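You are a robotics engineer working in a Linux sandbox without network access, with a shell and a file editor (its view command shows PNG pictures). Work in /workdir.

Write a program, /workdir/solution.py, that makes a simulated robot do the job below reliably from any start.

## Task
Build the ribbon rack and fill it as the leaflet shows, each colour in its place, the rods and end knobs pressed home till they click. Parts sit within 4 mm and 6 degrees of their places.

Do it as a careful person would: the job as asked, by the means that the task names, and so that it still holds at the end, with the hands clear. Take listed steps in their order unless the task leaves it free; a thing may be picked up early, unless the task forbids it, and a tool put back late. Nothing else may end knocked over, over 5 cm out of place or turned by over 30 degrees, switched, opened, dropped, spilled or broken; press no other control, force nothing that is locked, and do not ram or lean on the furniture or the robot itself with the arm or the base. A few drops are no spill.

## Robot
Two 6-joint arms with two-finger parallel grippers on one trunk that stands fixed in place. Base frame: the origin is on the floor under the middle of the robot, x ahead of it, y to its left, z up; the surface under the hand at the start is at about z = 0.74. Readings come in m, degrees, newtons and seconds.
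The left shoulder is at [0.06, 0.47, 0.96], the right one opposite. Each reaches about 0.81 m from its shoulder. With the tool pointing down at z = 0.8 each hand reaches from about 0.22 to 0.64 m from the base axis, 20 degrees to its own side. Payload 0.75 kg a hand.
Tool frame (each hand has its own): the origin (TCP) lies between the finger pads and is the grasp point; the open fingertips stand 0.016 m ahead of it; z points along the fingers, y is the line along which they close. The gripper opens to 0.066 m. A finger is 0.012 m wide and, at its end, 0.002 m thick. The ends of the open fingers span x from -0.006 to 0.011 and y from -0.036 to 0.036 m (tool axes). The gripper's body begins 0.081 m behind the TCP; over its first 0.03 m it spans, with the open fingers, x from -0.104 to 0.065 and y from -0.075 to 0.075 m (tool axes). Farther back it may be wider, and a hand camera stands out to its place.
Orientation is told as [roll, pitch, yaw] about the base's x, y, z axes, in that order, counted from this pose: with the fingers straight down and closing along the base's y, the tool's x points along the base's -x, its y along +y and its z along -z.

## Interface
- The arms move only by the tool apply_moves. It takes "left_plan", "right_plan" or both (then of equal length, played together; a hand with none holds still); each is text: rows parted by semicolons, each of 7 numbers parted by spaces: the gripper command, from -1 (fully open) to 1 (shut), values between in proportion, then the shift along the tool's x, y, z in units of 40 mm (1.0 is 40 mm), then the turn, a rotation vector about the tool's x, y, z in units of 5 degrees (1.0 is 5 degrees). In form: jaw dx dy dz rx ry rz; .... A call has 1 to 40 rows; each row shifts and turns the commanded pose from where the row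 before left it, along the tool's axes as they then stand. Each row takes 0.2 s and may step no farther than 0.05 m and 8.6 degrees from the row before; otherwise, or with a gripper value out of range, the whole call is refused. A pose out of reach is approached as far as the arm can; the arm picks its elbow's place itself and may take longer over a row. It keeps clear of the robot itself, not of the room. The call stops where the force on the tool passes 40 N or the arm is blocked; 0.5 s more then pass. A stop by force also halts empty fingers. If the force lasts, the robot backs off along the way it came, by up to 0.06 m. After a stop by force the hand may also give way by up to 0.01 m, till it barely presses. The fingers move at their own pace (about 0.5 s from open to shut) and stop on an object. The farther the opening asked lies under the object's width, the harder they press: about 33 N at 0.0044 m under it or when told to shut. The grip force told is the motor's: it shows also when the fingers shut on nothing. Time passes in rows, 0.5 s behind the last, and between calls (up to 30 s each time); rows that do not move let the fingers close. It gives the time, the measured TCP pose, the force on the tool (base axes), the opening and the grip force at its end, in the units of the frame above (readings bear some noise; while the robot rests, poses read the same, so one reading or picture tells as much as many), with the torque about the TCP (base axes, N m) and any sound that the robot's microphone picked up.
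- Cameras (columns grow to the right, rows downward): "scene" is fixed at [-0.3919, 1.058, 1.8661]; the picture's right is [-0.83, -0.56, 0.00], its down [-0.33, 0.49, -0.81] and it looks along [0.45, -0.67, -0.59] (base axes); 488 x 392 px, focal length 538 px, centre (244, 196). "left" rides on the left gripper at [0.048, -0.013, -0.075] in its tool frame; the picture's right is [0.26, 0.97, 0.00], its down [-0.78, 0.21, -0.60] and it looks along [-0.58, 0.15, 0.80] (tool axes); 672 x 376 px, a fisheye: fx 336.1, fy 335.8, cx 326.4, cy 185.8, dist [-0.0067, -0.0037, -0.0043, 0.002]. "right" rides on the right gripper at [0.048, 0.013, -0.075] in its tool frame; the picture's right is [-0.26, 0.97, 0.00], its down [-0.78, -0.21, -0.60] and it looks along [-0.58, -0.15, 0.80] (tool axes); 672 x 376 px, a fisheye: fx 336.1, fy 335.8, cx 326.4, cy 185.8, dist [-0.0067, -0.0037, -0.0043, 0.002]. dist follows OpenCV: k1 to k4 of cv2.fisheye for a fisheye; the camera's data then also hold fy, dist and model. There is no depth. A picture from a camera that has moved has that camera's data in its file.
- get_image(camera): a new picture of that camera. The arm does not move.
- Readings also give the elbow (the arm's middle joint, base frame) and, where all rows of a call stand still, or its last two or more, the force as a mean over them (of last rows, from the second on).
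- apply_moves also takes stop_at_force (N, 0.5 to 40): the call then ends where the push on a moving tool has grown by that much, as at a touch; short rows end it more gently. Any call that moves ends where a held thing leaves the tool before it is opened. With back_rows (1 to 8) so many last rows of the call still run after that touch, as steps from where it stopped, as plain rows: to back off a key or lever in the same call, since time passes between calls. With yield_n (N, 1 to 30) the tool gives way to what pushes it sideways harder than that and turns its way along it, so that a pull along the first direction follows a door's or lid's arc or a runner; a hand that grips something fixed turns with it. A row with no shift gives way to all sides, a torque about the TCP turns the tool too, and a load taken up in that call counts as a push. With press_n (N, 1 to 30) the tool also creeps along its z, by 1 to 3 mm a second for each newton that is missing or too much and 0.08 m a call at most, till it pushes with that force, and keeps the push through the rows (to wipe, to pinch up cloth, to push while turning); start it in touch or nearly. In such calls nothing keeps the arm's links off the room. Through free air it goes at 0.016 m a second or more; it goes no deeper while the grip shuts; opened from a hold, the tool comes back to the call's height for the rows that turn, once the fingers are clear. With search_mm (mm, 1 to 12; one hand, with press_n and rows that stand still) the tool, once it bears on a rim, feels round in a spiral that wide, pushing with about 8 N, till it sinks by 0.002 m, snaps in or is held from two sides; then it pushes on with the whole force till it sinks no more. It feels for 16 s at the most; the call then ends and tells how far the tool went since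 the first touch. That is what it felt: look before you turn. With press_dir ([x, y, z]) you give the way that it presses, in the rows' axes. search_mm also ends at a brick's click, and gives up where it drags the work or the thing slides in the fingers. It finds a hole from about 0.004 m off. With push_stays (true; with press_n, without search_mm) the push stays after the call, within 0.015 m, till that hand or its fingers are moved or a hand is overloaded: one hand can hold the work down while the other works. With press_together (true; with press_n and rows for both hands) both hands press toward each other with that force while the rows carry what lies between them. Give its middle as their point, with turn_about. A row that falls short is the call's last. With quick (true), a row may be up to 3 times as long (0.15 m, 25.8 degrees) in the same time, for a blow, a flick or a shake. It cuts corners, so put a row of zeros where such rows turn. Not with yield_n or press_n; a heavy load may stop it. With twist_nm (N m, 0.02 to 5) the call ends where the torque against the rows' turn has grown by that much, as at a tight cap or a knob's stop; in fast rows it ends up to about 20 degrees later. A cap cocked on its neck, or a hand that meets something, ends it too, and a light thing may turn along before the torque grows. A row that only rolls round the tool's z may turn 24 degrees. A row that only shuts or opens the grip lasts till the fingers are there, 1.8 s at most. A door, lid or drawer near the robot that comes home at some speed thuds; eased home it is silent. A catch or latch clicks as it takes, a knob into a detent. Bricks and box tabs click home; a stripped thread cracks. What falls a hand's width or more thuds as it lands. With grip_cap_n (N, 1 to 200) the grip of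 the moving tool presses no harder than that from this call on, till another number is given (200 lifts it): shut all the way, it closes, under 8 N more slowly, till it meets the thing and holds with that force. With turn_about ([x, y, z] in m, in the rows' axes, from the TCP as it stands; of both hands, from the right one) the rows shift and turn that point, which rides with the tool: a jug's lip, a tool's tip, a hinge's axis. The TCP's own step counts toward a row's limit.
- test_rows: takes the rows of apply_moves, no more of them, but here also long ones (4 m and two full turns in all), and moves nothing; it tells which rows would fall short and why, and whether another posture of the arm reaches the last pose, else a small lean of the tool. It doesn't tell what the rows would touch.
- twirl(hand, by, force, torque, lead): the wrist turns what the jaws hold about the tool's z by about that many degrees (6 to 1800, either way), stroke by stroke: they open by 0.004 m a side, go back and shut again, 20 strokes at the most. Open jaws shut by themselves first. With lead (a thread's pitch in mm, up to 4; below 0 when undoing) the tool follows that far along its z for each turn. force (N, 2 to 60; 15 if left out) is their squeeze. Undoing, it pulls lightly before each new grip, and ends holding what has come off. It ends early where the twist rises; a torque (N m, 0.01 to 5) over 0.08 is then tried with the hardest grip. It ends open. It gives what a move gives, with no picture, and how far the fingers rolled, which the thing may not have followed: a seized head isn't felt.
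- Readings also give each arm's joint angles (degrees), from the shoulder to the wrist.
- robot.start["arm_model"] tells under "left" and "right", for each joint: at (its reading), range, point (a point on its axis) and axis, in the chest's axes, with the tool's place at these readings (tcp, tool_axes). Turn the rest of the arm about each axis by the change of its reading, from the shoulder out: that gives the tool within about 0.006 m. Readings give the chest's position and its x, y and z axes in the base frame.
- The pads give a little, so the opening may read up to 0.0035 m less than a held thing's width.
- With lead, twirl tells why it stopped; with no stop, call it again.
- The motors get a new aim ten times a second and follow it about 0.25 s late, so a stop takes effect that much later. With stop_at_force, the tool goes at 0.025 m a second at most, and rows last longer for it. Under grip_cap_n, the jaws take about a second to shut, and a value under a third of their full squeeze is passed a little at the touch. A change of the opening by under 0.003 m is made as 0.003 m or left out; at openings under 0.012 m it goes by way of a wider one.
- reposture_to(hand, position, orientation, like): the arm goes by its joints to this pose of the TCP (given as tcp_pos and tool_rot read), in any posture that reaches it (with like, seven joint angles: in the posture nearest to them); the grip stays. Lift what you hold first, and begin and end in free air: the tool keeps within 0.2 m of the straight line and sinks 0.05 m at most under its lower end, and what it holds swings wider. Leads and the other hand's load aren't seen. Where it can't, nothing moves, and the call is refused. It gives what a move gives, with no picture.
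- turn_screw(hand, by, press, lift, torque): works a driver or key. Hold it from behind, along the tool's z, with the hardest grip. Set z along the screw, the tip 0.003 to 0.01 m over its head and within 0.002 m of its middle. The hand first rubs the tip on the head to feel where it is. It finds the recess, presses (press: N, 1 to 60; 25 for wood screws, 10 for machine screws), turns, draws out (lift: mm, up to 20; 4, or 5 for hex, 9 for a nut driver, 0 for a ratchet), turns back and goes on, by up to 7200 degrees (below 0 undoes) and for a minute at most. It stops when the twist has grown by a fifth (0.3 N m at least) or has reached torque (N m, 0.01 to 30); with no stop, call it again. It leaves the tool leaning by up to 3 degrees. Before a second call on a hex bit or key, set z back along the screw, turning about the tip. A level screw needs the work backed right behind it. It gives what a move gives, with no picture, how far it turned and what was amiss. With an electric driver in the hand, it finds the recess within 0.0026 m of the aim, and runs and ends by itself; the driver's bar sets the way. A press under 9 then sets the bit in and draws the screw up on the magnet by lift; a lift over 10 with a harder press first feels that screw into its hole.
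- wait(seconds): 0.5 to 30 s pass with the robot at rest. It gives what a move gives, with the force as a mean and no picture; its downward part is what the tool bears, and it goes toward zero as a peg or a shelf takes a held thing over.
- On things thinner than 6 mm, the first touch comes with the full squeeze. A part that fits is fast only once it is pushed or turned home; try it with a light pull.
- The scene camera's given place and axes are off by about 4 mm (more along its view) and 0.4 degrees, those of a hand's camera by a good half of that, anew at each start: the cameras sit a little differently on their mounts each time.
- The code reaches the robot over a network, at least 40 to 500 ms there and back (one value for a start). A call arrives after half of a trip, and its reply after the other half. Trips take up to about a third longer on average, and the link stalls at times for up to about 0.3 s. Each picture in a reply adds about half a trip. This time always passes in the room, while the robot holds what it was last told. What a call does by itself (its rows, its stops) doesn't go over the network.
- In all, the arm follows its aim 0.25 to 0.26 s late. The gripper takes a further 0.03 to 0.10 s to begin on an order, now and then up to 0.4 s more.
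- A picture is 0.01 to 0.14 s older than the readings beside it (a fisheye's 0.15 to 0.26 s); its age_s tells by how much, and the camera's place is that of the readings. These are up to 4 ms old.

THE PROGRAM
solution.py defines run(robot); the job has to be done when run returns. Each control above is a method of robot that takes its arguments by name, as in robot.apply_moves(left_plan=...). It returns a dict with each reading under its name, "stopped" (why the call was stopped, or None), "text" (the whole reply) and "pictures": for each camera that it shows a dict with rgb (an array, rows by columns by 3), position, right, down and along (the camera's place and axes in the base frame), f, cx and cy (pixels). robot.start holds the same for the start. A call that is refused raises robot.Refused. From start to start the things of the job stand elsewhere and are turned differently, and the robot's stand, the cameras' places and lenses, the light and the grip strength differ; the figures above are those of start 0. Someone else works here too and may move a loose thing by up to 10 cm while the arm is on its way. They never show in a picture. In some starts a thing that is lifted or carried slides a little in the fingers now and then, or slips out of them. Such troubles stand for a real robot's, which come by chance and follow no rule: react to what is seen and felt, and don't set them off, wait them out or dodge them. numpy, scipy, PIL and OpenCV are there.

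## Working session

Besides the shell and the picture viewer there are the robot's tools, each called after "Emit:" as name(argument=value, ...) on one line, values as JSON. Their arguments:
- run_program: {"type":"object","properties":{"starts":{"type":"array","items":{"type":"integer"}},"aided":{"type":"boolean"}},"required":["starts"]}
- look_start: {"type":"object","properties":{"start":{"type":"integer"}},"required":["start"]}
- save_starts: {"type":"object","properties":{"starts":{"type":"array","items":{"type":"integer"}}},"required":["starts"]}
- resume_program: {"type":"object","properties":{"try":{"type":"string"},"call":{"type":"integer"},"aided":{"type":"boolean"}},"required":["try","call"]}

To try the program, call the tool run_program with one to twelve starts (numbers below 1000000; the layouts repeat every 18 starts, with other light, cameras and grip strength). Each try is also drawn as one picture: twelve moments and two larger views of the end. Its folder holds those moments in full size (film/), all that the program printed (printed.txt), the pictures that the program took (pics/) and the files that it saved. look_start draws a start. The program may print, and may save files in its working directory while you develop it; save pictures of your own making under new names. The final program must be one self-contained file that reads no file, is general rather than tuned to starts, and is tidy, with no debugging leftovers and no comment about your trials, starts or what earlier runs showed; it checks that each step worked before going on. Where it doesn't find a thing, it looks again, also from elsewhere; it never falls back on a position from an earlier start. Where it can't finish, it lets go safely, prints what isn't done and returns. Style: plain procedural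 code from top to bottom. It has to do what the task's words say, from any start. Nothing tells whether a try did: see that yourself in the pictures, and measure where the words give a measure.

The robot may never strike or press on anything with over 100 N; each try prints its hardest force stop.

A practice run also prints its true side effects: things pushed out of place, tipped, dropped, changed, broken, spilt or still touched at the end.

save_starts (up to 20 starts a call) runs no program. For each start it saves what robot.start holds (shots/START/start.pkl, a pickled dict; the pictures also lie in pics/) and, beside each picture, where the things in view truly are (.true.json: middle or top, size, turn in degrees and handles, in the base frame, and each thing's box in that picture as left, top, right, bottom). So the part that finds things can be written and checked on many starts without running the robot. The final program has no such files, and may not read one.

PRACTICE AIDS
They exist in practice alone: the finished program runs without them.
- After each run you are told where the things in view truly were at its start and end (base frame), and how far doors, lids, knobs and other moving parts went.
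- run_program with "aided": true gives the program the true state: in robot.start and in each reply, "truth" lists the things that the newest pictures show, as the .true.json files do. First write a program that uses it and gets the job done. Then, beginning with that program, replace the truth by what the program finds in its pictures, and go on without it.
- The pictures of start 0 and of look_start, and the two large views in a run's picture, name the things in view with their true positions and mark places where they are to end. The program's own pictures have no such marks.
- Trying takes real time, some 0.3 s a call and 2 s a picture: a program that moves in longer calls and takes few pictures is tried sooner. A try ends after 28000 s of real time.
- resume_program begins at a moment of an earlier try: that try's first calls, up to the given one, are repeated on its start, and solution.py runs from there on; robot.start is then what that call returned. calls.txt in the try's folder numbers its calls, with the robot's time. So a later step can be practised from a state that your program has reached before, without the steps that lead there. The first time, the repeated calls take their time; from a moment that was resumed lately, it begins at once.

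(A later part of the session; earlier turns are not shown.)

```bash
cd /workdir/w; cat p3_filter.py
```

```text
# ---------------------------------------------------------------- the filter
# Each thing has a pose on its parent (None: the room) and six places in the covariance, for a small twist
# in its own frame. A hand's parent pose is what its readings and its arm's errors give.

ARM_SPREAD = np.r_[np.full(6, 2 * DEG), np.full(4, 0.7 * DEG), np.full(3, 10 * MM), np.full(3, 4 * MM),
                   np.full(3, 0.7 * DEG)]       # joint offsets, sag of four joints, arm's place, tool's place
WOBBLE = np.r_[np.full(3, 0.7 * MM), np.full(3, 0.2 * DEG)]     # what these errors leave unexplained
READ_MOUNT = {"left": from_twist(np.array([0.0477, -0.0126, -0.0738, -0.5434, -0.419, 1.2644])),
              "right": from_twist(np.array([0.0477, 0.0128, -0.0753, -0.448, -0.583, 1.7593]))}

things = {}
arms = {}
world = {}


def spread(mm, degrees, axes=None):
    """A covariance from spreads along and about some axes."""
    A = adjoint(pose(axes))
    return A @ np.diag(np.r_[np.ones(3) * mm * MM, np.ones(3) * degrees * DEG] ** 2) @ A.T


def reserve(count):
    size = len(world["cov"])
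    world["cov"] = np.pad(world["cov"], (0, count))
    return slice(size, size + count)


def put(name, parent, T, cov, form=None):
    """Sets a thing's pose anew, forgetting what was known of it."""
    if name not in things:
        things[name] = {"at": reserve(6), "shape": form}
    thing = things[name]
    thing.update(parent=parent, pose=T, lost=False)
    world["cov"][thing["at"], :] = world["cov"][:, thing["at"]] = 0
    world["cov"][thing["at"], thing["at"]] = cov


def loosen(name, cov):
    world["cov"][things[name]["at"], things[name]["at"]] += cov


def true_tool(hand, read):
    """Where the tool is at a reading, and how that depends on the arm's errors (a twist in the room)."""
    errors = arms[hand]["errors"]
    q = joints_for(hand, read)
    ideal, points, axes = links(hand, q)
    weight = np.einsum("ij,ij->i", np.cross(ideal[:3, 3] - ideal[:3, 2] * 0.1 - points, Z), axes)
    sag = np.zeros((6, 4))
    sag[1:5] = np.diag(weight[1:5] / [0.5, 0.3, 0.1, 0.1])
    bent, points, axes = links(hand, q + (errors[:6] + sag @ errors[6:10]) / DEG)
    T = moved(bent @ inverse(ideal) @ read, errors[10:13]) @ from_twist(errors[13:])
    joints = np.column_stack([np.cross(points + errors[10:13], axes), axes]).T
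    return T, np.hstack([joints, joints @ sag, np.eye(6, 3), adjoint(T)])


def where(name):
    if name is None:
        return np.eye(4)
    return (arms[name]["tool"] if name in HANDS else where(things[name]["parent"])) @ things[name]["pose"]


def on(parent, name):
    """A thing's pose in another thing's frame."""
    return inverse(where(parent)) @ where(name)


def dependence(name):
    """How a thing's pose, as a twist in the room, depends on the filter's state."""
    A = np.zeros((6, len(world["cov"])))
    while name is not None:
        A[:, things[name]["at"]] = adjoint(where(name))
        if name in HANDS:
            A[:, arms[name]["at"]] = arms[name]["slopes"]
        name = things[name]["parent"]
    return A


def relation(name, against):
    """How a thing's pose relative to another thing, as a twist in its own frame, depends on the state."""
    return adjoint(inverse(where(name))) @ (dependence(name) - dependence(against))


def doubt(name, against):
    A = relation(name, against)
    return A @ world["cov"] @ A.T


def hand_over(name, parent):
    """Lets a thing ride on another parent from now on."""
    thing, A, cov = things[name], relation(name, parent), world["cov"]
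    rows = A @ cov
    rows[:, thing["at"]] = rows @ A.T
    cov[thing["at"], :], cov[:, thing["at"]] = rows, rows.T
    thing.update(pose=on(parent, name), parent=parent)


def measure(name, against, T, cov):
    """Corrects the filter by a thing's pose on another thing, known to within cov."""
    A = relation(name, against)
    gain = world["cov"] @ A.T @ np.linalg.inv(A @ world["cov"] @ A.T + cov)
    correct(snapshot(), gain @ to_twist(inverse(on(against, name)) @ T))
    world["cov"] = world["cov"] - gain @ (A @ world["cov"])


def snapshot():
    return {n: t["pose"] for n, t in things.items()}, {h: a["errors"] for h, a in arms.items()}


def correct(start, change):
    """Sets the state to a snapshot plus a change."""
    for name, T in start[0].items():
        step = change[things[name]["at"]]
        things[name]["pose"] = T @ from_twist(step) if step.any() else T
    for hand, arm in arms.items():
        arm["errors"] = start[1][hand] + change[arm["at"]]
        arm["tool"], arm["slopes"] = true_tool(hand, arm["read"])


def note_pose(hand, read):
    """Takes a new reading of a tool's pose; the unexplained error is renewed as the arm moves."""
    arm, thing = arms[hand], things[hand]
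    distance, angle = apart(arm["read"], read)
    keep = np.exp(-(distance + angle * 0.003) / 0.06 - 0.01)
    thing["pose"] = from_twist(to_twist(thing["pose"]) * keep)
    world["cov"][thing["at"], :] *= keep
    world["cov"][:, thing["at"]] *= keep
    loosen(hand, np.diag(WOBBLE ** 2) * (1 - keep ** 2))
    arm["read"] = read
    arm["tool"], arm["slopes"] = true_tool(hand, read)


def read_pose(reply, hand):
    roll, pitch, yaw = reply[hand + "_tool_rot"]
    return pose(turn(Z, yaw) @ turn(Y, pitch) @ turn(X, roll) @ DOWN, reply[hand + "_tcp_pos"])


def note_gap(hand, gap):
    arms[hand]["gap"] = gap
    for side in (-1, 1):
        things[f"{hand} finger {side}"]["pose"] = pose(None, Y * side * gap / 2)


def start_filter(reply):
    for table in (things, arms, world):
        table.clear()
    world.update(cov=np.zeros((0, 0)), white={})
    for hand in HANDS:
        read = read_pose(reply, hand)
        arm = arms[hand] = {"at": reserve(len(ARM_SPREAD)), "errors": np.zeros(len(ARM_SPREAD)), "read": read}
        arm["tool"], arm["slopes"] = true_tool(hand, read)
        cov = np.diag(ARM_SPREAD ** 2)
        tip = np.hstack([np.eye(3), -skew(read[:3, 3])]) @ arm["slopes"]      # the tool's place is off by a few mm only
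        gain = cov @ tip.T @ np.linalg.inv(tip @ cov @ tip.T + np.eye(3) * (6 * MM) ** 2)
        world["cov"][arm["at"], arm["at"]] = cov - gain @ tip @ cov
        put(hand, None, np.eye(4), np.diag(WOBBLE ** 2), hand_shape())
        put(hand + " eye", hand, pose(READ_MOUNT[hand][:3, :3], [0.048, 0.013 * SIDE[hand], -0.0757]), spread(2.2, 0.25))
        for side in (-1, 1):
            put(f"{hand} finger {side}", hand, np.eye(4), spread(0, 0), finger_shape(side, True))
        note_gap(hand, reply[hand + "_finger_gap"])


# ---------------------------------------------------------------- pictures

# log(red / green), log(blue / green) against the table's grey: mean, spread along and across the way from
# grey to that mean; then the least and the most brightness against the table's.
COLOURS = {
    "beech": (0.26, -0.44, 0.11, 0.05, 0.3, 3.0), "walnut": (0.36, -0.32, 0.12, 0.055, 0.08, 1.1),
    "felt": (-0.42, -0.28, 0.14, 0.07, 0.15, 1.5), "plywood": (0.27, -0.33, 0.1, 0.05, 0.2, 1.1),
    "finger": (0.03, -0.06, 0.08, 0.08, 0.0, 0.75), "black": (0.02, -0.04, 0.07, 0.07, 0.0, 0.75),
    "red": (1.0, -0.02, 0.3, 0.12, 0.1, 2.0), "orange": (0.55, -0.85, 0.25, 0.12, 0.2, 2.5),
    "yellow": (0.16, -1.1, 0.35, 0.1, 0.2, 2.5), "green": (-0.65, -0.62, 0.25, 0.12, 0.1, 2.0),
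    "blue": (-0.5, 0.5, 0.22, 0.12, 0.1, 2.0), "purple": (0.42, 0.72, 0.25, 0.12, 0.1, 2.0),
    "pink": (0.58, 0.24, 0.2, 0.1, 0.25, 2.5), "teal": (-0.85, -0.06, 0.3, 0.09, 0.1, 2.0)}
NO_MARKS = np.zeros((0, 4))


def project(lens, points):
    """Pixels of points in the camera's frame."""
    radius = np.hypot(points[..., 0], points[..., 1]) + 1e-12
    angle = np.arctan2(radius, points[..., 2])
    scale = angle * np.polyval(np.r_[lens["dist"][::-1], 1], np.minimum(angle, 1.4) ** 2) / radius
    return points[..., :2] * scale[..., None] * [lens["f"], lens["fy"]] + [lens["cx"], lens["cy"]]


def pixel_step(lens, points, directions):
    """Pixels that points move for each metre along directions."""
    return (project(lens, points + directions * 1e-5) - project(lens, points)) / 1e-5


def in_frame(view, pixels, border=3):
    size = np.array(view["image"].shape[1::-1])
    inside = ((pixels > border) & (pixels < size - 1 - border)).all(-1)
    return inside & (np.linalg.norm(pixels - [view["lens"]["cx"], view["lens"]["cy"]], axis=-1) < 345)


def sample(image, pixels):
    flat = pixels.reshape(-1, 2).astype(np.float32)
    rows = np.pad(flat, ((0, -len(flat) % 256 + 256), (0, 0))).reshape(-1, 256, 2)
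    values = cv2.remap(image, rows, None, cv2.INTER_LINEAR, borderMode=cv2.BORDER_REPLICATE)
    return values.reshape(-1, *image.shape[2:])[:len(flat)].reshape(pixels.shape[:-1] + image.shape[2:])


def tint(rgb):
    """Two logarithmic colour ratios and the logarithm of the brightness."""
    logs = np.log(rgb + 8.0)
    return np.stack([logs[..., 0] - logs[..., 1], logs[..., 2] - logs[..., 1], np.log(rgb.mean(-1) + 2.0)], -1)


def likeness(tints, colour):
    """From 0 to 1: how well tints (against the table's) go with a colour."""
    if colour == "ribbon":
        return np.max([likeness(tints, one) for one in set(SPOOL_COLOURS) - {"black"}], axis=0)
    red, blue, along, across, dark, bright = COLOURS[colour]
    way = unit([red, blue])
    a, b = tints[..., 0] - red, tints[..., 1] - blue
    off = ((a * way[0] + b * way[1]) / along) ** 2 + ((b * way[0] - a * way[1]) / across) ** 2
    light = np.maximum(0, np.maximum(np.log(dark + 1e-3) - tints[..., 2], tints[..., 2] - np.log(bright)))
    return 1 / (1 + ((off + (light / 0.1) ** 2) / 6) ** 2)


def crosses(solid, eye, rays, lengths):
    """Which rays from the eye pass through a solid before they end."""
    skin = 0.3 * MM
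    if "planes" in solid:
        planes, offsets, near, far = solid["planes"], solid["offsets"] - skin, 0, lengths
    else:
        axis, start = solid["axis"], eye - solid["start"]
        planes = np.array([-axis, axis])
        offsets = planes @ solid["start"] + [-skin, solid["length"] - skin]
        flat, start = rays - np.outer(rays @ axis, axis), start - axis * (start @ axis)
        a, b = (flat ** 2).sum(1) + 1e-12, flat @ start
        root = np.sqrt(np.maximum(b * b - a * (start @ start - (solid["radius"] - skin) ** 2), 0))
        near, far = np.maximum((-b - root) / a, 0), np.minimum((-b + root) / a, lengths)
    slopes = rays @ planes.T + 1e-12
    meets = (offsets - planes @ eye) / slopes
    return np.maximum(near, np.where(slopes < 0, meets, -9).max(1)) < np.minimum(far, np.where(slopes > 0, meets, 9).min(1))


def hidden(hand, points, but=()):
    """Which points, in the frame of a hand's camera, lie behind a known thing."""
    lengths = np.linalg.norm(points, axis=1)
    rays = points / lengths[:, None]
    covered = np.zeros(len(points), bool)
    camera = inverse(where(hand + " eye"))
    for name, thing in things.items():
        if thing["shape"] is None or thing["lost"] or name == hand or name in but:
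            continue
        T = camera @ where(name)
        eye = inverse(T)[:3, 3]
        for solid in thing["shape"]["solids"]:
            centre = apply(T, solid["centre"])
            ahead = rays @ centre
            near = np.flatnonzero((centre @ centre - np.maximum(ahead, 0) ** 2 < solid["reach"] ** 2)
                                  & (lengths > ahead - solid["reach"]) & ~covered)
            if len(near):
                covered[near] = crosses(solid, eye, rays[near] @ T[:3, :3], lengths[near])
    return covered


def facing_edges(form, eye):
    """The edge points of a shape that face an eye: place, direction, way out, kind (OUTLINE if against the
    background) and the spacing that they stand for."""
    rows = [form["edges"]]
    for solid in form["solids"]:
        if solid.get("sides"):
            axis, to_eye = solid["axis"], eye - solid["start"]
            to_eye = to_eye - axis * (to_eye @ axis)
            cosine = min(solid["radius"] / np.linalg.norm(to_eye), 1)
            for side in (-1, 1):
                out = unit(to_eye) * cosine + side * np.cross(axis, unit(to_eye)) * np.sqrt(1 - cosine ** 2)
                a = (solid["start"] + out * solid["radius"]) / MM
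                rows.append(straight_edge(a, a + axis * solid["length"] / MM, out + 0.3 * unit(to_eye),
                                          out - 0.3 * unit(to_eye), OUTLINE))
    rows = np.vstack(rows)
    sight = eye - rows[:, :3]
    sight /= np.linalg.norm(sight, axis=1)[:, None]
    a, b, kind = (sight * rows[:, 6:9]).sum(1), (sight * rows[:, 9:12]).sum(1), rows[:, 12]
    if form["colour"] == "finger":
        return rows[:, :3], rows[:, 3:6], rows[:, 6:9], np.full(len(rows), OUTLINE), rows[:, 13]
    outline = (a * b < 0) & (kind != HOLLOW)
    keep = outline | ((kind == CREASE) & (np.minimum(a, b) > 0.12)) | ((kind == HOLLOW) & (a > 0.25))
    out = np.where((kind == HOLLOW)[:, None], rows[:, 9:12], rows[:, 6:9] + rows[:, 9:12])
    return rows[keep, :3], rows[keep, 3:6], out[keep], np.where(outline, OUTLINE, kind)[keep], rows[keep, 13]


def visible_edges(view, names):
    """The edge points of these things that the picture should show, some 4 pixels apart."""
    hand, lens = view["hand"], view["lens"]
    camera = inverse(where(hand + " eye"))
    found = []
    for number, name in enumerate(names):
        T = camera @ where(name)
        local, along, out, kind, spacing = facing_edges(things[name]["shape"], inverse(T)[:3, 3])
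        points = apply(T, local)
        runs = pixel_step(lens, points, along @ T[:3, :3].T)
        speed = np.linalg.norm(runs, axis=1) + 1e-9
        normals = runs[:, ::-1] * [-1, 1] / speed[:, None]
        normals *= np.sign((pixel_step(lens, points, out @ T[:3, :3].T) * normals).sum(1))[:, None]
        keep = in_frame(view, project(lens, points)) & (points[:, 2] > 0) & (spacing * speed > 3)
        found.append(np.column_stack([local, points, normals, kind, np.full(len(kind), number)])[keep])
    found = np.vstack(found)
    own = np.array([name.startswith(hand) for name in names])[found[:, 9].astype(int)]
    fingers = [name for name in names if name.startswith(hand)]
    found = found[np.where(own, ~hidden(hand, found[:, 3:6], fingers), ~hidden(hand, found[:, 3:6]))]
    pixels = project(lens, found[:, 3:6])
    own = np.array([name.startswith(hand) for name in names])[found[:, 9].astype(int)]
    found = found[own | (sample(view["fingers"], pixels) < 0.5)]
    return {"local": found[:, :3], "pixels": project(lens, found[:, 3:6]), "normals": found[:, 6:8],
            "kind": found[:, 8], "thing": found[:, 9].astype(int)}


def paint(view, names, grow):
    """A mask of where these things lie in the picture, grown by some pixels."""
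    mask = np.zeros(view["image"].shape[:2], np.uint8)
    camera = inverse(where(view["hand"] + " eye"))
    for name in names:
        for solid in things[name]["shape"]["solids"]:
            corners = apply(camera @ where(name), solid["corners"])
            corners = corners[corners[:, 2] > 0.002]
            if len(corners) > 2:
                rim = corners[cv2.convexHull((corners[:, :2] / corners[:, 2:]).astype(np.float32), returnPoints=False)[:, 0]]
                steps = np.linspace(0, 1, 6, endpoint=False)[:, None]
                rim = (rim[:, None] * (1 - steps) + np.roll(rim, -1, 0)[:, None] * steps).reshape(-1, 3)
                cv2.fillPoly(mask, [project(view["lens"], rim).round().astype(np.int32)], 1)
    return cv2.dilate(mask, cv2.getStructuringElement(cv2.MORPH_ELLIPSE, (2 * grow + 1,) * 2)).astype(np.float32)


def edge_candidates(view, edges, names, widths):
    """Across each edge point, the three likeliest edges of the picture: offsets and scores."""
    reach = np.ceil(widths.max()) + 3
    steps = np.arange(-reach, reach + 0.1, 0.5)
    normals = edges["normals"][:, None]
    line = edges["pixels"][:, None] + steps[:, None] * normals
    rgb = sum(sample(view["image"], line + side * normals[..., ::-1] * [-1, 1]) for side in (-1, 0, 1)) / 3
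    slope = np.linalg.norm(rgb[:, 2:] - rgb[:, :-2], axis=2)[:, 2:-2]
    before, peak, after = slope[:, :-2], slope[:, 1:-1], slope[:, 2:]
    inner, outer = rgb[:, :-8], rgb[:, 8:]
    offsets = steps[4:-4] + np.clip(0.25 * (before - after) / np.minimum(before - 2 * peak + after, -1e-6), -0.25, 0.25)
    contrast = np.linalg.norm(inner - outer, axis=2) / (inner.mean(2) + outer.mean(2) + 50)
    score = np.clip(contrast / 0.12, 0, 1) * np.clip(peak / 5, 0, 1) * (0.8 + 0.2 * peak / (peak.max(1, keepdims=True) + 1e-6))
    tints = [tint(side) - view["white"] for side in (inner, outer)]
    for number, name in enumerate(names):
        rows = edges["thing"] == number
        inside, outside = (likeness(t[rows], things[name]["shape"]["colour"]) for t in tints)
        kind, darker = edges["kind"][rows, None], (tints[1] - tints[0])[rows, :, 2] < -0.03
        score[rows] *= np.select([kind == OUTLINE, kind == CREASE],
                                 [(0.1 + 0.9 * inside) * (1 - 0.4 * outside), 0.7 * np.minimum(inside, outside)],
                                 (0.2 + 0.8 * inside) * darker)
    score *= (peak > before) & (peak >= after) & (abs(offsets) < widths[:, None])
    best = np.argsort(-score, axis=1)[:, :3]
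    return np.take_along_axis(offsets, best, 1), np.take_along_axis(score, best, 1)


def edge_slopes(view, edges, relative):
    """How far the edge points have moved across their edges, and how that depends on their things' twists."""
    T = np.array(relative)[edges["thing"]]
    points = np.einsum("nij,nj->ni", T[:, :3, :3], edges["local"]) + T[:, :3, 3]
    pixels = project(view["lens"], points)
    pull = np.column_stack([((project(view["lens"], points + T[:, :3, k] * 1e-5) - pixels) * edges["normals"]).sum(1)
                            for k in range(3)]) / 1e-5
    return ((pixels - edges["pixels"]) * edges["normals"]).sum(1), np.hstack([pull, np.cross(edges["local"], pull)])


def settle(view, names):
    """Fits these things' edges to the picture and corrects the filter's poses. Gives the covariance that
    follows and each thing's marks: for each edge point its pixel, its kind and whether it was found."""
    eye, count = view["hand"] + " eye", len(names)
    start, cov = snapshot(), world["cov"]
    model_error = block_diag(*[spread(0.08, 0.1) if "finger" in name else spread(0.15, 0.1) for name in names])
    extra, change, after = np.zeros(6 * count), np.zeros(len(cov)), None
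    for stage in range(4):
        A = np.vstack([relation(name, eye) for name in names])
        before = A @ cov @ A.T + model_error
        edges = visible_edges(view, names)
        thing = edges["thing"]
        if len(thing) == 0:
            return cov, {name: NO_MARKS for name in names}
        slopes = edge_slopes(view, edges, [on(eye, name) for name in names])[1]
        own = before.reshape(count, 6, count, 6)[np.arange(count), :, np.arange(count)]
        doubts = np.sqrt(np.einsum("ni,nij,nj->n", slopes, own[thing], slopes))
        widths = np.clip((3 * doubts + 2).clip(0, 18) / 2 ** stage, 3, None)
        offsets, scores = edge_candidates(view, edges, names, widths)
        for sharpen in (0.6, 0.4, 0.28):
            relative = [on(eye, name) @ from_twist(extra[6 * k:6 * k + 6]) for k, name in enumerate(names)]
            gone, slopes = edge_slopes(view, edges, relative)
            misses = offsets - gone[:, None]
            weights = scores / (1 + (misses / (widths * sharpen)[:, None]) ** 2) ** 2
            best = weights.argmax(1)[:, None]
            miss, weight, score = (np.take_along_axis(v, best, 1)[:, 0] for v in (misses, weights, scores))
            weighted = slopes * (weight / (widths * 0.3) ** 2)[:, None]
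            H = block_diag(*[weighted[thing == k].T @ slopes[thing == k] for k in range(count)])
            pull = np.concatenate([weighted[thing == k].T @ miss[thing == k] for k in range(count)])
            mixing = np.linalg.inv(np.eye(6 * count) + H @ before)
            force = mixing @ (pull + H @ (A @ change + extra))
            change, extra = cov @ (A.T @ force), model_error @ force
            correct(start, change)
        if widths.max() <= 3:
            break
    after = cov - cov @ A.T @ (mixing @ H) @ A @ cov
    good = (abs(miss) < 1.2) & (score > 0.15)
    return (after + after.T) / 2, {name: np.column_stack([edges["pixels"], edges["kind"], good])[thing == k]
                                   for k, name in enumerate(names)}


def support(marks, kinds=(OUTLINE, HOLLOW)):
    """How many edge points of these kinds should show, and which share of them was found."""
    found = marks[np.isin(marks[:, 2], kinds), 3]
    return len(found), found.sum() / max(1, len(found))


def pixel_doubts(view, names):
    """For each thing of which the picture should show enough: by how many pixels its edges may be off."""
    eye, edges = view["hand"] + " eye", visible_edges(view, names)
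    slopes = edge_slopes(view, edges, [on(eye, name) for name in names])[1]
    own = [slopes[edges["thing"] == k] for k in range(len(names))]
    return {name: np.sqrt(((rows @ doubt(name, eye)) * rows).sum(1).mean())
            for name, rows in zip(names, own) if len(rows) >= 6}


def fit(view, sought=()):
    """Corrects the filter by a picture, beginning with the things whose places in it are best known.
    Things whose edges aren't where they should be are left out."""
    hand, view["marks"] = view["hand"], {}
    left = [name for name, thing in things.items() if thing["shape"] and len(thing["shape"]["edges"])
            and not thing["lost"] and not name.startswith(OTHER[hand])]
    for first in (True, False):
        doubts = pixel_doubts(view, left) if left else {}
        least = min([value for name, value in doubts.items() if things[name]["parent"] != hand], default=0)
        limit = np.clip(2 * least, 5, 12) if first and not sought else 5
        names = [name for name, value in doubts.items() if value < limit or name in sought]
        left = [name for name in doubts if name not in names]
        start = snapshot()
        while names:
            cov, marks = settle(view, names)
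            view["marks"].update(marks)
            poor = [name for name in names if support(marks[name])[1] < (0.5 if doubts[name] < 3 else 0.65)]
            if not poor:
                world["cov"] = cov
                break
            correct(start, np.zeros(len(cov)))
            names = [name for name in names if name not in poor]


def plane_pixels(view, points):
    """Pixels of points of the room, and whether the picture shows them past the fingers."""
    local = apply(inverse(where(view["hand"] + " eye")), points)
    pixels = project(view["lens"], local)
    return pixels, in_frame(view, pixels) & (local[..., 2] > 0) & (sample(view["fingers"], pixels) < 0.5)


def make_view(hand, picture):
    """Takes in a hand's picture with the reading that comes with it."""
    axes = np.column_stack([picture["right"], picture["down"], picture["along"]])
    u, _, v = np.linalg.svd(axes)
    note_pose(hand, pose(u @ v, picture["position"]) @ inverse(READ_MOUNT[hand]))
    view = {"hand": hand, "marks": {}, "lens": {key: picture[key] for key in ("f", "fy", "cx", "cy", "dist")},
            "image": cv2.GaussianBlur(picture["rgb"].astype(np.float32), (0, 0), 0.6)}
    fingers = [f"{hand} finger {side}" for side in (-1, 1)]
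    view["fingers"] = paint(view, fingers, 5 if hand in world["white"] else 16)
    xs, ys = np.meshgrid(np.arange(0.3, 0.66, 0.008), np.arange(-0.6, 0.55, 0.008))
    pixels, shown = plane_pixels(view, np.column_stack([xs.ravel(), ys.ravel(), np.full(xs.size, TABLE)]))
    tints = tint(sample(view["image"], pixels[shown]))
    tints = tints[(tints[:, 2] > np.log(55)) & (tints[:, 2] < np.log(215))]
    white = world["white"].get(hand, np.array([0, 0.03, np.log(130)]))
    for window in (0.06, 0.04) if hand in world["white"] else (0.22, 0.12, 0.06):
        grey = tints[np.linalg.norm(tints[:, :2] - white[:2], axis=1) < window]
        if len(grey) > 150:
            white = np.median(grey, axis=0)
    world["white"].setdefault(hand, white)
    view["white"] = white.astype(np.float32)
    return view
```

```bash
cd /workdir/w; cat p4_find.py p5_move.py p6_plan.py
```

```text
# ---------------------------------------------------------------- finding things

def footprints(group, T, eye, height, size, cell):
    """For each colour of some shapes that lie at T: where the eye sees it, cast on a level plane."""
    labels = np.zeros((size, size), np.uint8)
    colours = sorted({form["colour"] for form, _ in group})
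    for form, place in group:
        for solid in form["solids"]:
            rays = apply(T @ place, solid["corners"]) - eye
            cast = eye[:2] + rays[:, :2] * (height - eye[2]) / np.minimum(rays[:, 2:], -0.02)
            corners = cv2.convexHull(((cast - T[:2, 3]) / cell + size // 2).astype(np.float32))
            cv2.fillConvexPoly(labels, (corners * 16).astype(np.int32), colours.index(form["colour"]) + 1, shift=4)
    return {colour: (labels == k + 1).astype(np.float32) for k, colour in enumerate(colours)}


def scan(view, group, rest, centre, reach, yaws, cell, known=()):
    """Slides and turns a group of shapes over the picture, as it lies level in a resting pose. Gives the
    best pose for each turn with its score (1 at the most), the best first. known: things that cover their places."""
    eye = where(view["hand"] + " eye")[:3, 3]
    radius = max(np.linalg.norm(apply(place, solid["corners"]), axis=1).max()
                 for form, place in group for solid in form["solids"])
    half = int((radius * 1.3 + 0.012) / cell)
    steps = np.arange(-int(reach / cell) - half, int(reach / cell) + half + 1) * cell
    grid = np.stack(np.broadcast_arrays(centre[0] + steps, centre[1] + steps[:, None], rest[2, 3]), -1)
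    pixels, shown = plane_pixels(view, grid)
    shown &= sample(paint(view, known, 2), pixels) < 0.5
    tints = tint(sample(view["image"], pixels)) - view["white"]
    evidence = {colour: ((2 * likeness(tints, colour) - 1) * shown).astype(np.float32)
                for colour in {form["colour"] for form, _ in group}}
    band = np.ones((2 * int(np.clip(radius / 12 / cell, 2, 3)) + 1,) * 2)
    results = []
    for yaw in yaws:
        T = pose(turn(Z, yaw), [centre[0], centre[1], 0]) @ rest
        scores = 0
        for colour, inside in footprints(group, T, eye, rest[2, 3], 2 * half + 1, cell).items():
            rim, around = inside - cv2.erode(inside, band), cv2.dilate(inside, band) - inside
            template = sum(share * mask / (mask.sum() + 1) for share, mask in ((0.3, inside), (0.3, rim), (-0.4, around)))
            scores = scores + cv2.matchTemplate(evidence[colour], template, cv2.TM_CCORR) / len(evidence)
        _, score, _, (column, row) = cv2.minMaxLoc(scores)
        results.append((score, moved(T, [steps[column + half], steps[row + half], 0])))
    return sorted(results, key=lambda result: -result[0])


def seen(view, name, share=0.6, count=12, kinds=(OUTLINE, HOLLOW)):
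    points, found = support(view["marks"].get(name, NO_MARKS), kinds)
    return points >= count and found >= share


def save_filter():
    return snapshot(), world["cov"].copy(), {n: (t["parent"], t["lost"]) for n, t in things.items()}


def restore_filter(saved):
    world["cov"] = saved[1].copy()
    for name, (parent, lost) in saved[2].items():
        things[name].update(parent=parent, lost=lost)
    correct(saved[0], np.zeros(len(saved[1])))


ROD_HOMES = [shift(120.1 - 52.1 * k, -65.3, 22) for k in range(3)]
KNOB_HOMES = [shift(-45.3, -75.6 - 55.1 * k, 19.4) for k in range(3)]
SPOOL_HOMES = [shift(x, y, 34) for x in (-98, 0, 98) for y in (84, 28, -28, -84)]
RODS, KNOBS, SPOOLS = ([f"{kind} {k + 1}" for k in range(n)] for kind, n in (("rod", 3), ("knob", 3), ("spool", 12)))
LEAFLET = [("red", "orange", "yellow", "green", "blue"), ("purple", "pink", "purple", "pink"), ("teal", "black", "teal")]
SPOOL_COLOURS = [colour for row in LEAFLET for colour in row]
FLAT = (0, 0, 1)


def add_parts():
    """Enters all things, as not yet found, with the parts in their holders."""
    put("mat", None, np.eye(4), spread(0, 0), mat_shape())
    put("tray", None, np.eye(4), spread(0, 0), tray_shape())
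    put("base", None, np.eye(4), spread(0, 0), base_shape())
    put("bar", None, np.eye(4), spread(0, 0), bar_shape())
    put("upright", "mat", shift(0.3, -0.4, 6 + TENON), spread([0.5, 0.3, 0.1], [0.3, 0.1, 0.2]), upright_shape())
    for name, home, end in zip(RODS, ROD_HOMES, ROD_ENDS):
        put(name, "mat", home, spread([0.3, 0.7, 0.2], [0.2, 0, 0.3]), rod_shape(end))
    for name, home in zip(KNOBS, KNOB_HOMES):
        put(name, "mat", home, spread([0.3, 0.7, 0.2], [0.3, 0, 0.5]), knob_shape())
    for name, home in zip(SPOOLS, SPOOL_HOMES):
        put(name, "tray", home, spread([0.3, 0.7, 0.2], [0.3, 0, 0.3]), spool_shape("ribbon"))
    for name in ["mat", "tray", "base", "bar", "upright"] + RODS + KNOBS + SPOOLS:
        things[name]["lost"] = True


def read_colours(view):
    """Adds what the picture shows of each spool's colour to its votes."""
    camera = where(view["hand"] + " eye")
    for name in SPOOLS:
        T = where(name)
        up = unit((inverse(T) @ camera)[:3, 3] * [1, 0, 1])
        rim = np.array([turn(Y, a) @ up * SPOOL_RADIUS * MM + Y * y * MM for a in range(-40, 41, 10) for y in (-3, 0, 3)])
        pixels, shown = plane_pixels(view, apply(T, rim))
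        tints = tint(sample(view["image"], pixels[shown])) - view["white"]
        votes = np.array([likeness(tints, colour).sum() for colour in SPOOL_COLOURS])
        things[name]["votes"] = things[name].get("votes", 0) + votes
    rows, columns = linear_sum_assignment([-np.sqrt(things[name]["votes"]) for name in SPOOLS])
    for row, column in zip(rows, columns):
        things[SPOOLS[row]]["shape"]["colour"] = SPOOL_COLOURS[column]
        things[SPOOLS[row]]["sure"] = things[SPOOLS[row]]["votes"][column] > max(8, 0.8 * things[SPOOLS[row]]["votes"].max())


def find_holder(view, name, parts, centre):
    """Looks for the mat or the tray with the parts on it."""
    group = [(things[name]["shape"], np.eye(4))] + [(things[part]["shape"], things[part]["pose"]) for part in parts[::-1]]
    rest = pose(None, [0, 0, TABLE])
    saved = save_filter()
    T = scan(view, group, rest, centre, 0.2, range(-30, 31, 5), 5 * MM)[0][1]
    score, T = scan(view, group, rest, T[:2, 3], 0.05, heading(T) + np.arange(-6, 7, 2), 3 * MM)[0]
    put(name, None, T, spread([8, 8, 0.01], [0.001, 0.001, 3]))
    for part in parts:
        things[part]["lost"] = False
    fit(view, [name] + parts)
    if seen(view, name, 0.7, 50) and sum(seen(view, part, 0.6, 8) for part in parts) >= len(parts) // 2:
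        return True
    restore_filter(saved)
    return False


def try_poses(view, name, candidates, cov):
    """Fits a thing to the picture from each of some poses in the room, and keeps the fit with the most
    edge points found. A thing that is about where it was known to be corrects the arm's errors too."""
    eye, saved, best = view["hand"] + " eye", save_filter(), None
    for T in candidates:
        off = to_twist(inverse(where(name)) @ T)
        if things[name]["lost"] or off @ np.linalg.solve(doubt(name, eye) + cov(T) + spread(3, 2), off) > 16:
            put(name, None, T, cov(T))
        else:
            measure(name, eye, inverse(where(eye)) @ T, cov(T) + spread(3, 2))
        fit(view, [name])
        points, share = support(view["marks"].get(name, NO_MARKS))
        if best is None or points * (2 * share - 1) > best[0]:
            best = points * (2 * share - 1), view["marks"], save_filter()
        restore_filter(saved)
    restore_filter(best[2])
    view["marks"] = best[1]
    return saved


def level(mm, degrees, up=0.1, tilt=0.05):
    """The covariance of a thing that lies on something level, as a function of its pose."""
    return lambda T: spread([mm, mm, up], [tilt, tilt, degrees], T[:3, :3].T)


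def find_base(view, centre, reach=0.2):
    group = [(things["base"]["shape"], np.eye(4))]
    rest = pose(None, [0, 0, TABLE + BASE_SIZE[2] * MM])
    T = scan(view, group, rest, centre, reach, range(0, 180, 6), 5 * MM)[0][1]
    saved = try_poses(view, "base", [T @ pose(turn(Z, yaw)) for yaw in (0, 90, 180, 270)], level(8, 3))
    if seen(view, "base", 0.75, 60) and seen(view, "base", 0.6, 30, [HOLLOW]):
        return True
    restore_filter(saved)
    return False


# ---------------------------------------------------------------- moving
# A joint rests short of its command by its slack. For each joint a small filter follows the slack's middle
# and half width, and the commands lead the wanted path by that much.

SLACK = np.array([0.17, 1.0, 0.5, 0.45, 0.3, 0.22])
OPEN = 66 * MM


class Trouble(Exception):
    """A step has not worked."""


def start_arms(robot):
    start_filter(robot.start)
    world.update(robot=robot, reply=robot.start)
    for arm in arms.values():
        arm.update(aim=arm["read"], opening=OPEN, ways=np.zeros(6), slack=np.column_stack([np.zeros(6), SLACK]),
                   slack_cov=np.array([np.diag([0.7 * half, 0.3 * half]) ** 2 for half in SLACK]))


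def reading_for(hand, T):
    """What the readings say when the tool is truly at T."""
    distance, angle = apart(where(hand), T)
    T = T @ from_twist(-to_twist(things[hand]["pose"]) * np.exp(-(distance + angle * 0.003) / 0.06))
    read = T
    for _ in range(3):
        read = read @ inverse(true_tool(hand, read)[0]) @ T
    return read


def line(A, B, step=30, twist=5):
    """Poses on the straight way from A to B, one for each row; step in mm, twist in degrees."""
    distance, angle = apart(A, B)
    count = int(max(distance / (step * MM), angle / twist)) + 1
    return [blend(A, B, (k + 1) / count) for k in range(count)]


def sweep(hand, A, B):
    """Poses on the way from A to B by the joints."""
    a, b = joints_for(hand, A), joints_for(hand, B)
    poses = [links(hand, a + (b - a) * part)[0] for part in np.linspace(0, 1, 7)]
    distance, angle = np.sum([apart(P, Q) for P, Q in zip(poses, poses[1:])], axis=0)
    count = int(max(distance / 0.04, angle / 7.5)) + 1
    return [links(hand, a + (b - a) * (k + 1) / count)[0] for k in range(count - 1)] + [B]


def rows_for(hand, path, opening):
    """The rows that take the tool along a path of true poses."""
    arm, rows = arms[hand], []
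    reached, arm["ways"] = joints_for(hand, arm["read"]), np.zeros(6)
    for T in path:
        read = reading_for(hand, T)
        q = joints_for(hand, read)
        moves = abs(q - reached) > 0.03
        arm["ways"], reached = np.where(moves, np.sign(q - reached), arm["ways"]), np.where(moves, q, reached)
        lead = arm["slack"][:, 0] + arm["ways"] * arm["slack"][:, 1]
        for aim in line(arm["aim"], links(hand, q + lead)[0], 49, 8.4):
            rows.append(np.r_[1 - 2 * opening / OPEN, to_twist(inverse(arm["aim"]) @ aim) / np.repeat([0.04, 5 * DEG], 3)])
            arm["aim"] = aim
    return rows


def learn_slack(hand, before):
    arm = arms[hand]
    q = joints_for(hand, arm["read"])
    lag, travel = joints_for(hand, arm["aim"]) - q, min(np.linalg.norm(q - before) / 30, 1)
    for j, way in enumerate(arm["ways"]):
        cov = arm["slack_cov"][j] + np.diag([0.04 + 0.3 * travel, 0.02 + 0.15 * travel]) ** 2 * SLACK[j] ** 2
        way = way or (np.sign(q[j] - before[j]) if abs(q[j] - before[j]) > 0.15 else 0)
        if way:
            row = np.array([1, way])
            gain = cov @ row / (row @ cov @ row + 0.04 ** 2)
            arm["slack"][j] += gain * (lag[j] - row @ arm["slack"][j])
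            arm["slack"][j, 1] = np.clip(arm["slack"][j, 1], 0.3 * SLACK[j], 2 * SLACK[j])
            cov = cov - np.outer(gain, row @ cov)
        arm["slack_cov"][j] = cov


def take_reply(reply):
    world["reply"] = reply
    for hand in HANDS:
        note_pose(hand, read_pose(reply, hand))
        note_gap(hand, reply[hand + "_finger_gap"])


def drive(paths, openings=None, rest=2, free=True, **options):
    """Takes the hands along their paths of true poses. free: they are not meant to touch anything."""
    plans, before = {}, {hand: joints_for(hand, arms[hand]["read"]) for hand in paths}
    for hand, path in paths.items():
        arms[hand]["opening"] = (openings or {}).get(hand, arms[hand]["opening"])
        plans[hand] = rows_for(hand, path, arms[hand]["opening"])
    count = max(len(rows) for rows in plans.values()) + rest
    for hand, rows in plans.items():
        rows += [np.r_[1 - 2 * arms[hand]["opening"] / OPEN, np.zeros(6)]] * (count - len(rows))
    for first in range(0, count, 40):
        texts = {hand + "_plan": "; ".join(" ".join(f"{value:.6f}" for value in row) for row in rows[first:first + 40])
                 for hand, rows in plans.items()}
        take_reply(world["robot"].apply_moves(**texts, **options))
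        if world["reply"]["stopped"]:
            for hand in paths:
                arms[hand]["aim"] = arms[hand]["read"]
                arms[hand]["slack_cov"][:, 0, 0] += SLACK ** 2
            raise Trouble(f"a move was stopped: {world['reply']['stopped']}")
    for hand in paths:
        if free and paths[hand]:
            learn_slack(hand, before[hand])


def move(hand, T, step=30, **options):
    drive({hand: line(where(hand), T, step, min(5, step / 2))}, **options)


def grip(hand, opening, rest=3):
    drive({hand: []}, {hand: opening}, rest)


def look(hand, sought=()):
    view = make_view(hand, world["robot"].get_image(camera=hand)["pictures"][hand])
    fit(view, sought)
    return view


def tool_pose(p, yaw=0, pitch=0):
    """A pose with the fingers down, then swung forward by pitch and turned by yaw."""
    return pose(turn(Z, yaw) @ turn(Y, -pitch) @ DOWN, p)


# ---------------------------------------------------------------- planning

def gaze(target, distance, azimuth, slant):
    """The tool's pose at which its camera has a target in the clear part of its picture."""
    R = tool_pose(target, azimuth, slant - 27)
    return R @ pose(None, -turn(Y, -27) @ Z * distance) @ shift(-48, 0, 75)


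def bearing(hand, point):
    """The direction in which a point lies from a hand's shoulder."""
    way = point - shoulder(hand)
    return np.arctan2(way[1], way[0]) / DEG


def travel(goals, height=1.0, openings=None):
    """Takes hands up to a free height, across and down to their goals."""
    paths = {}
    for hand, T in goals.items():
        here = where(hand)
        over = [raised(hand, P, height) for P in (here, T)]
        paths[hand] = line(here, over[0], 40) + sweep(hand, *over) + line(over[1], T, 40)
    drive(paths, openings)


def raised(hand, T, height):
    """A pose lifted to a height, and drawn toward the shoulder where the arm needs that."""
    T = moved(T, Z * max(0, height - T[2, 3]))
    inward = unit((shoulder(hand) - T[:3, 3]) * [1, 1, 0])
    return next((P for P in (moved(T, inward * k * 0.01) for k in range(20)) if ease(hand, P) > 2), T)


def survey():
    spots = {"left": np.array([0.45, 0.26, TABLE]), "right": np.array([0.45, -0.38, TABLE])}
    holders = {"left": ("mat", ["upright"] + RODS + KNOBS), "right": ("tray", SPOOLS)}
    for azimuth, slant in ((0, 27), (-25, 35), (25, 35)):
        travel({hand: gaze(spots[hand], 0.42, azimuth, slant) for hand in HANDS})
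        for hand, (name, parts) in holders.items():
            view = make_view(hand, world["robot"].get_image(camera=hand)["pictures"][hand])
            if not things[name]["lost"] or not find_holder(view, name, parts, spots[hand][:2] + [0, 0.09 * (name == "mat")]):
                fit(view)
            if not things[name]["lost"]:
                spots[hand] = apply(where(name), [0, -0.1 * (name == "mat"), 0])
                if name == "tray":
                    read_colours(view)
    middle = (spots["left"] + spots["right"]) / 2
    for hand in HANDS:
        travel({hand: gaze(middle, 0.38, bearing(hand, middle), 35)})
        view = make_view(hand, world["robot"].get_image(camera=hand)["pictures"][hand])
        log("base", find_base(view, middle[:2]), tw(where("base")))
```

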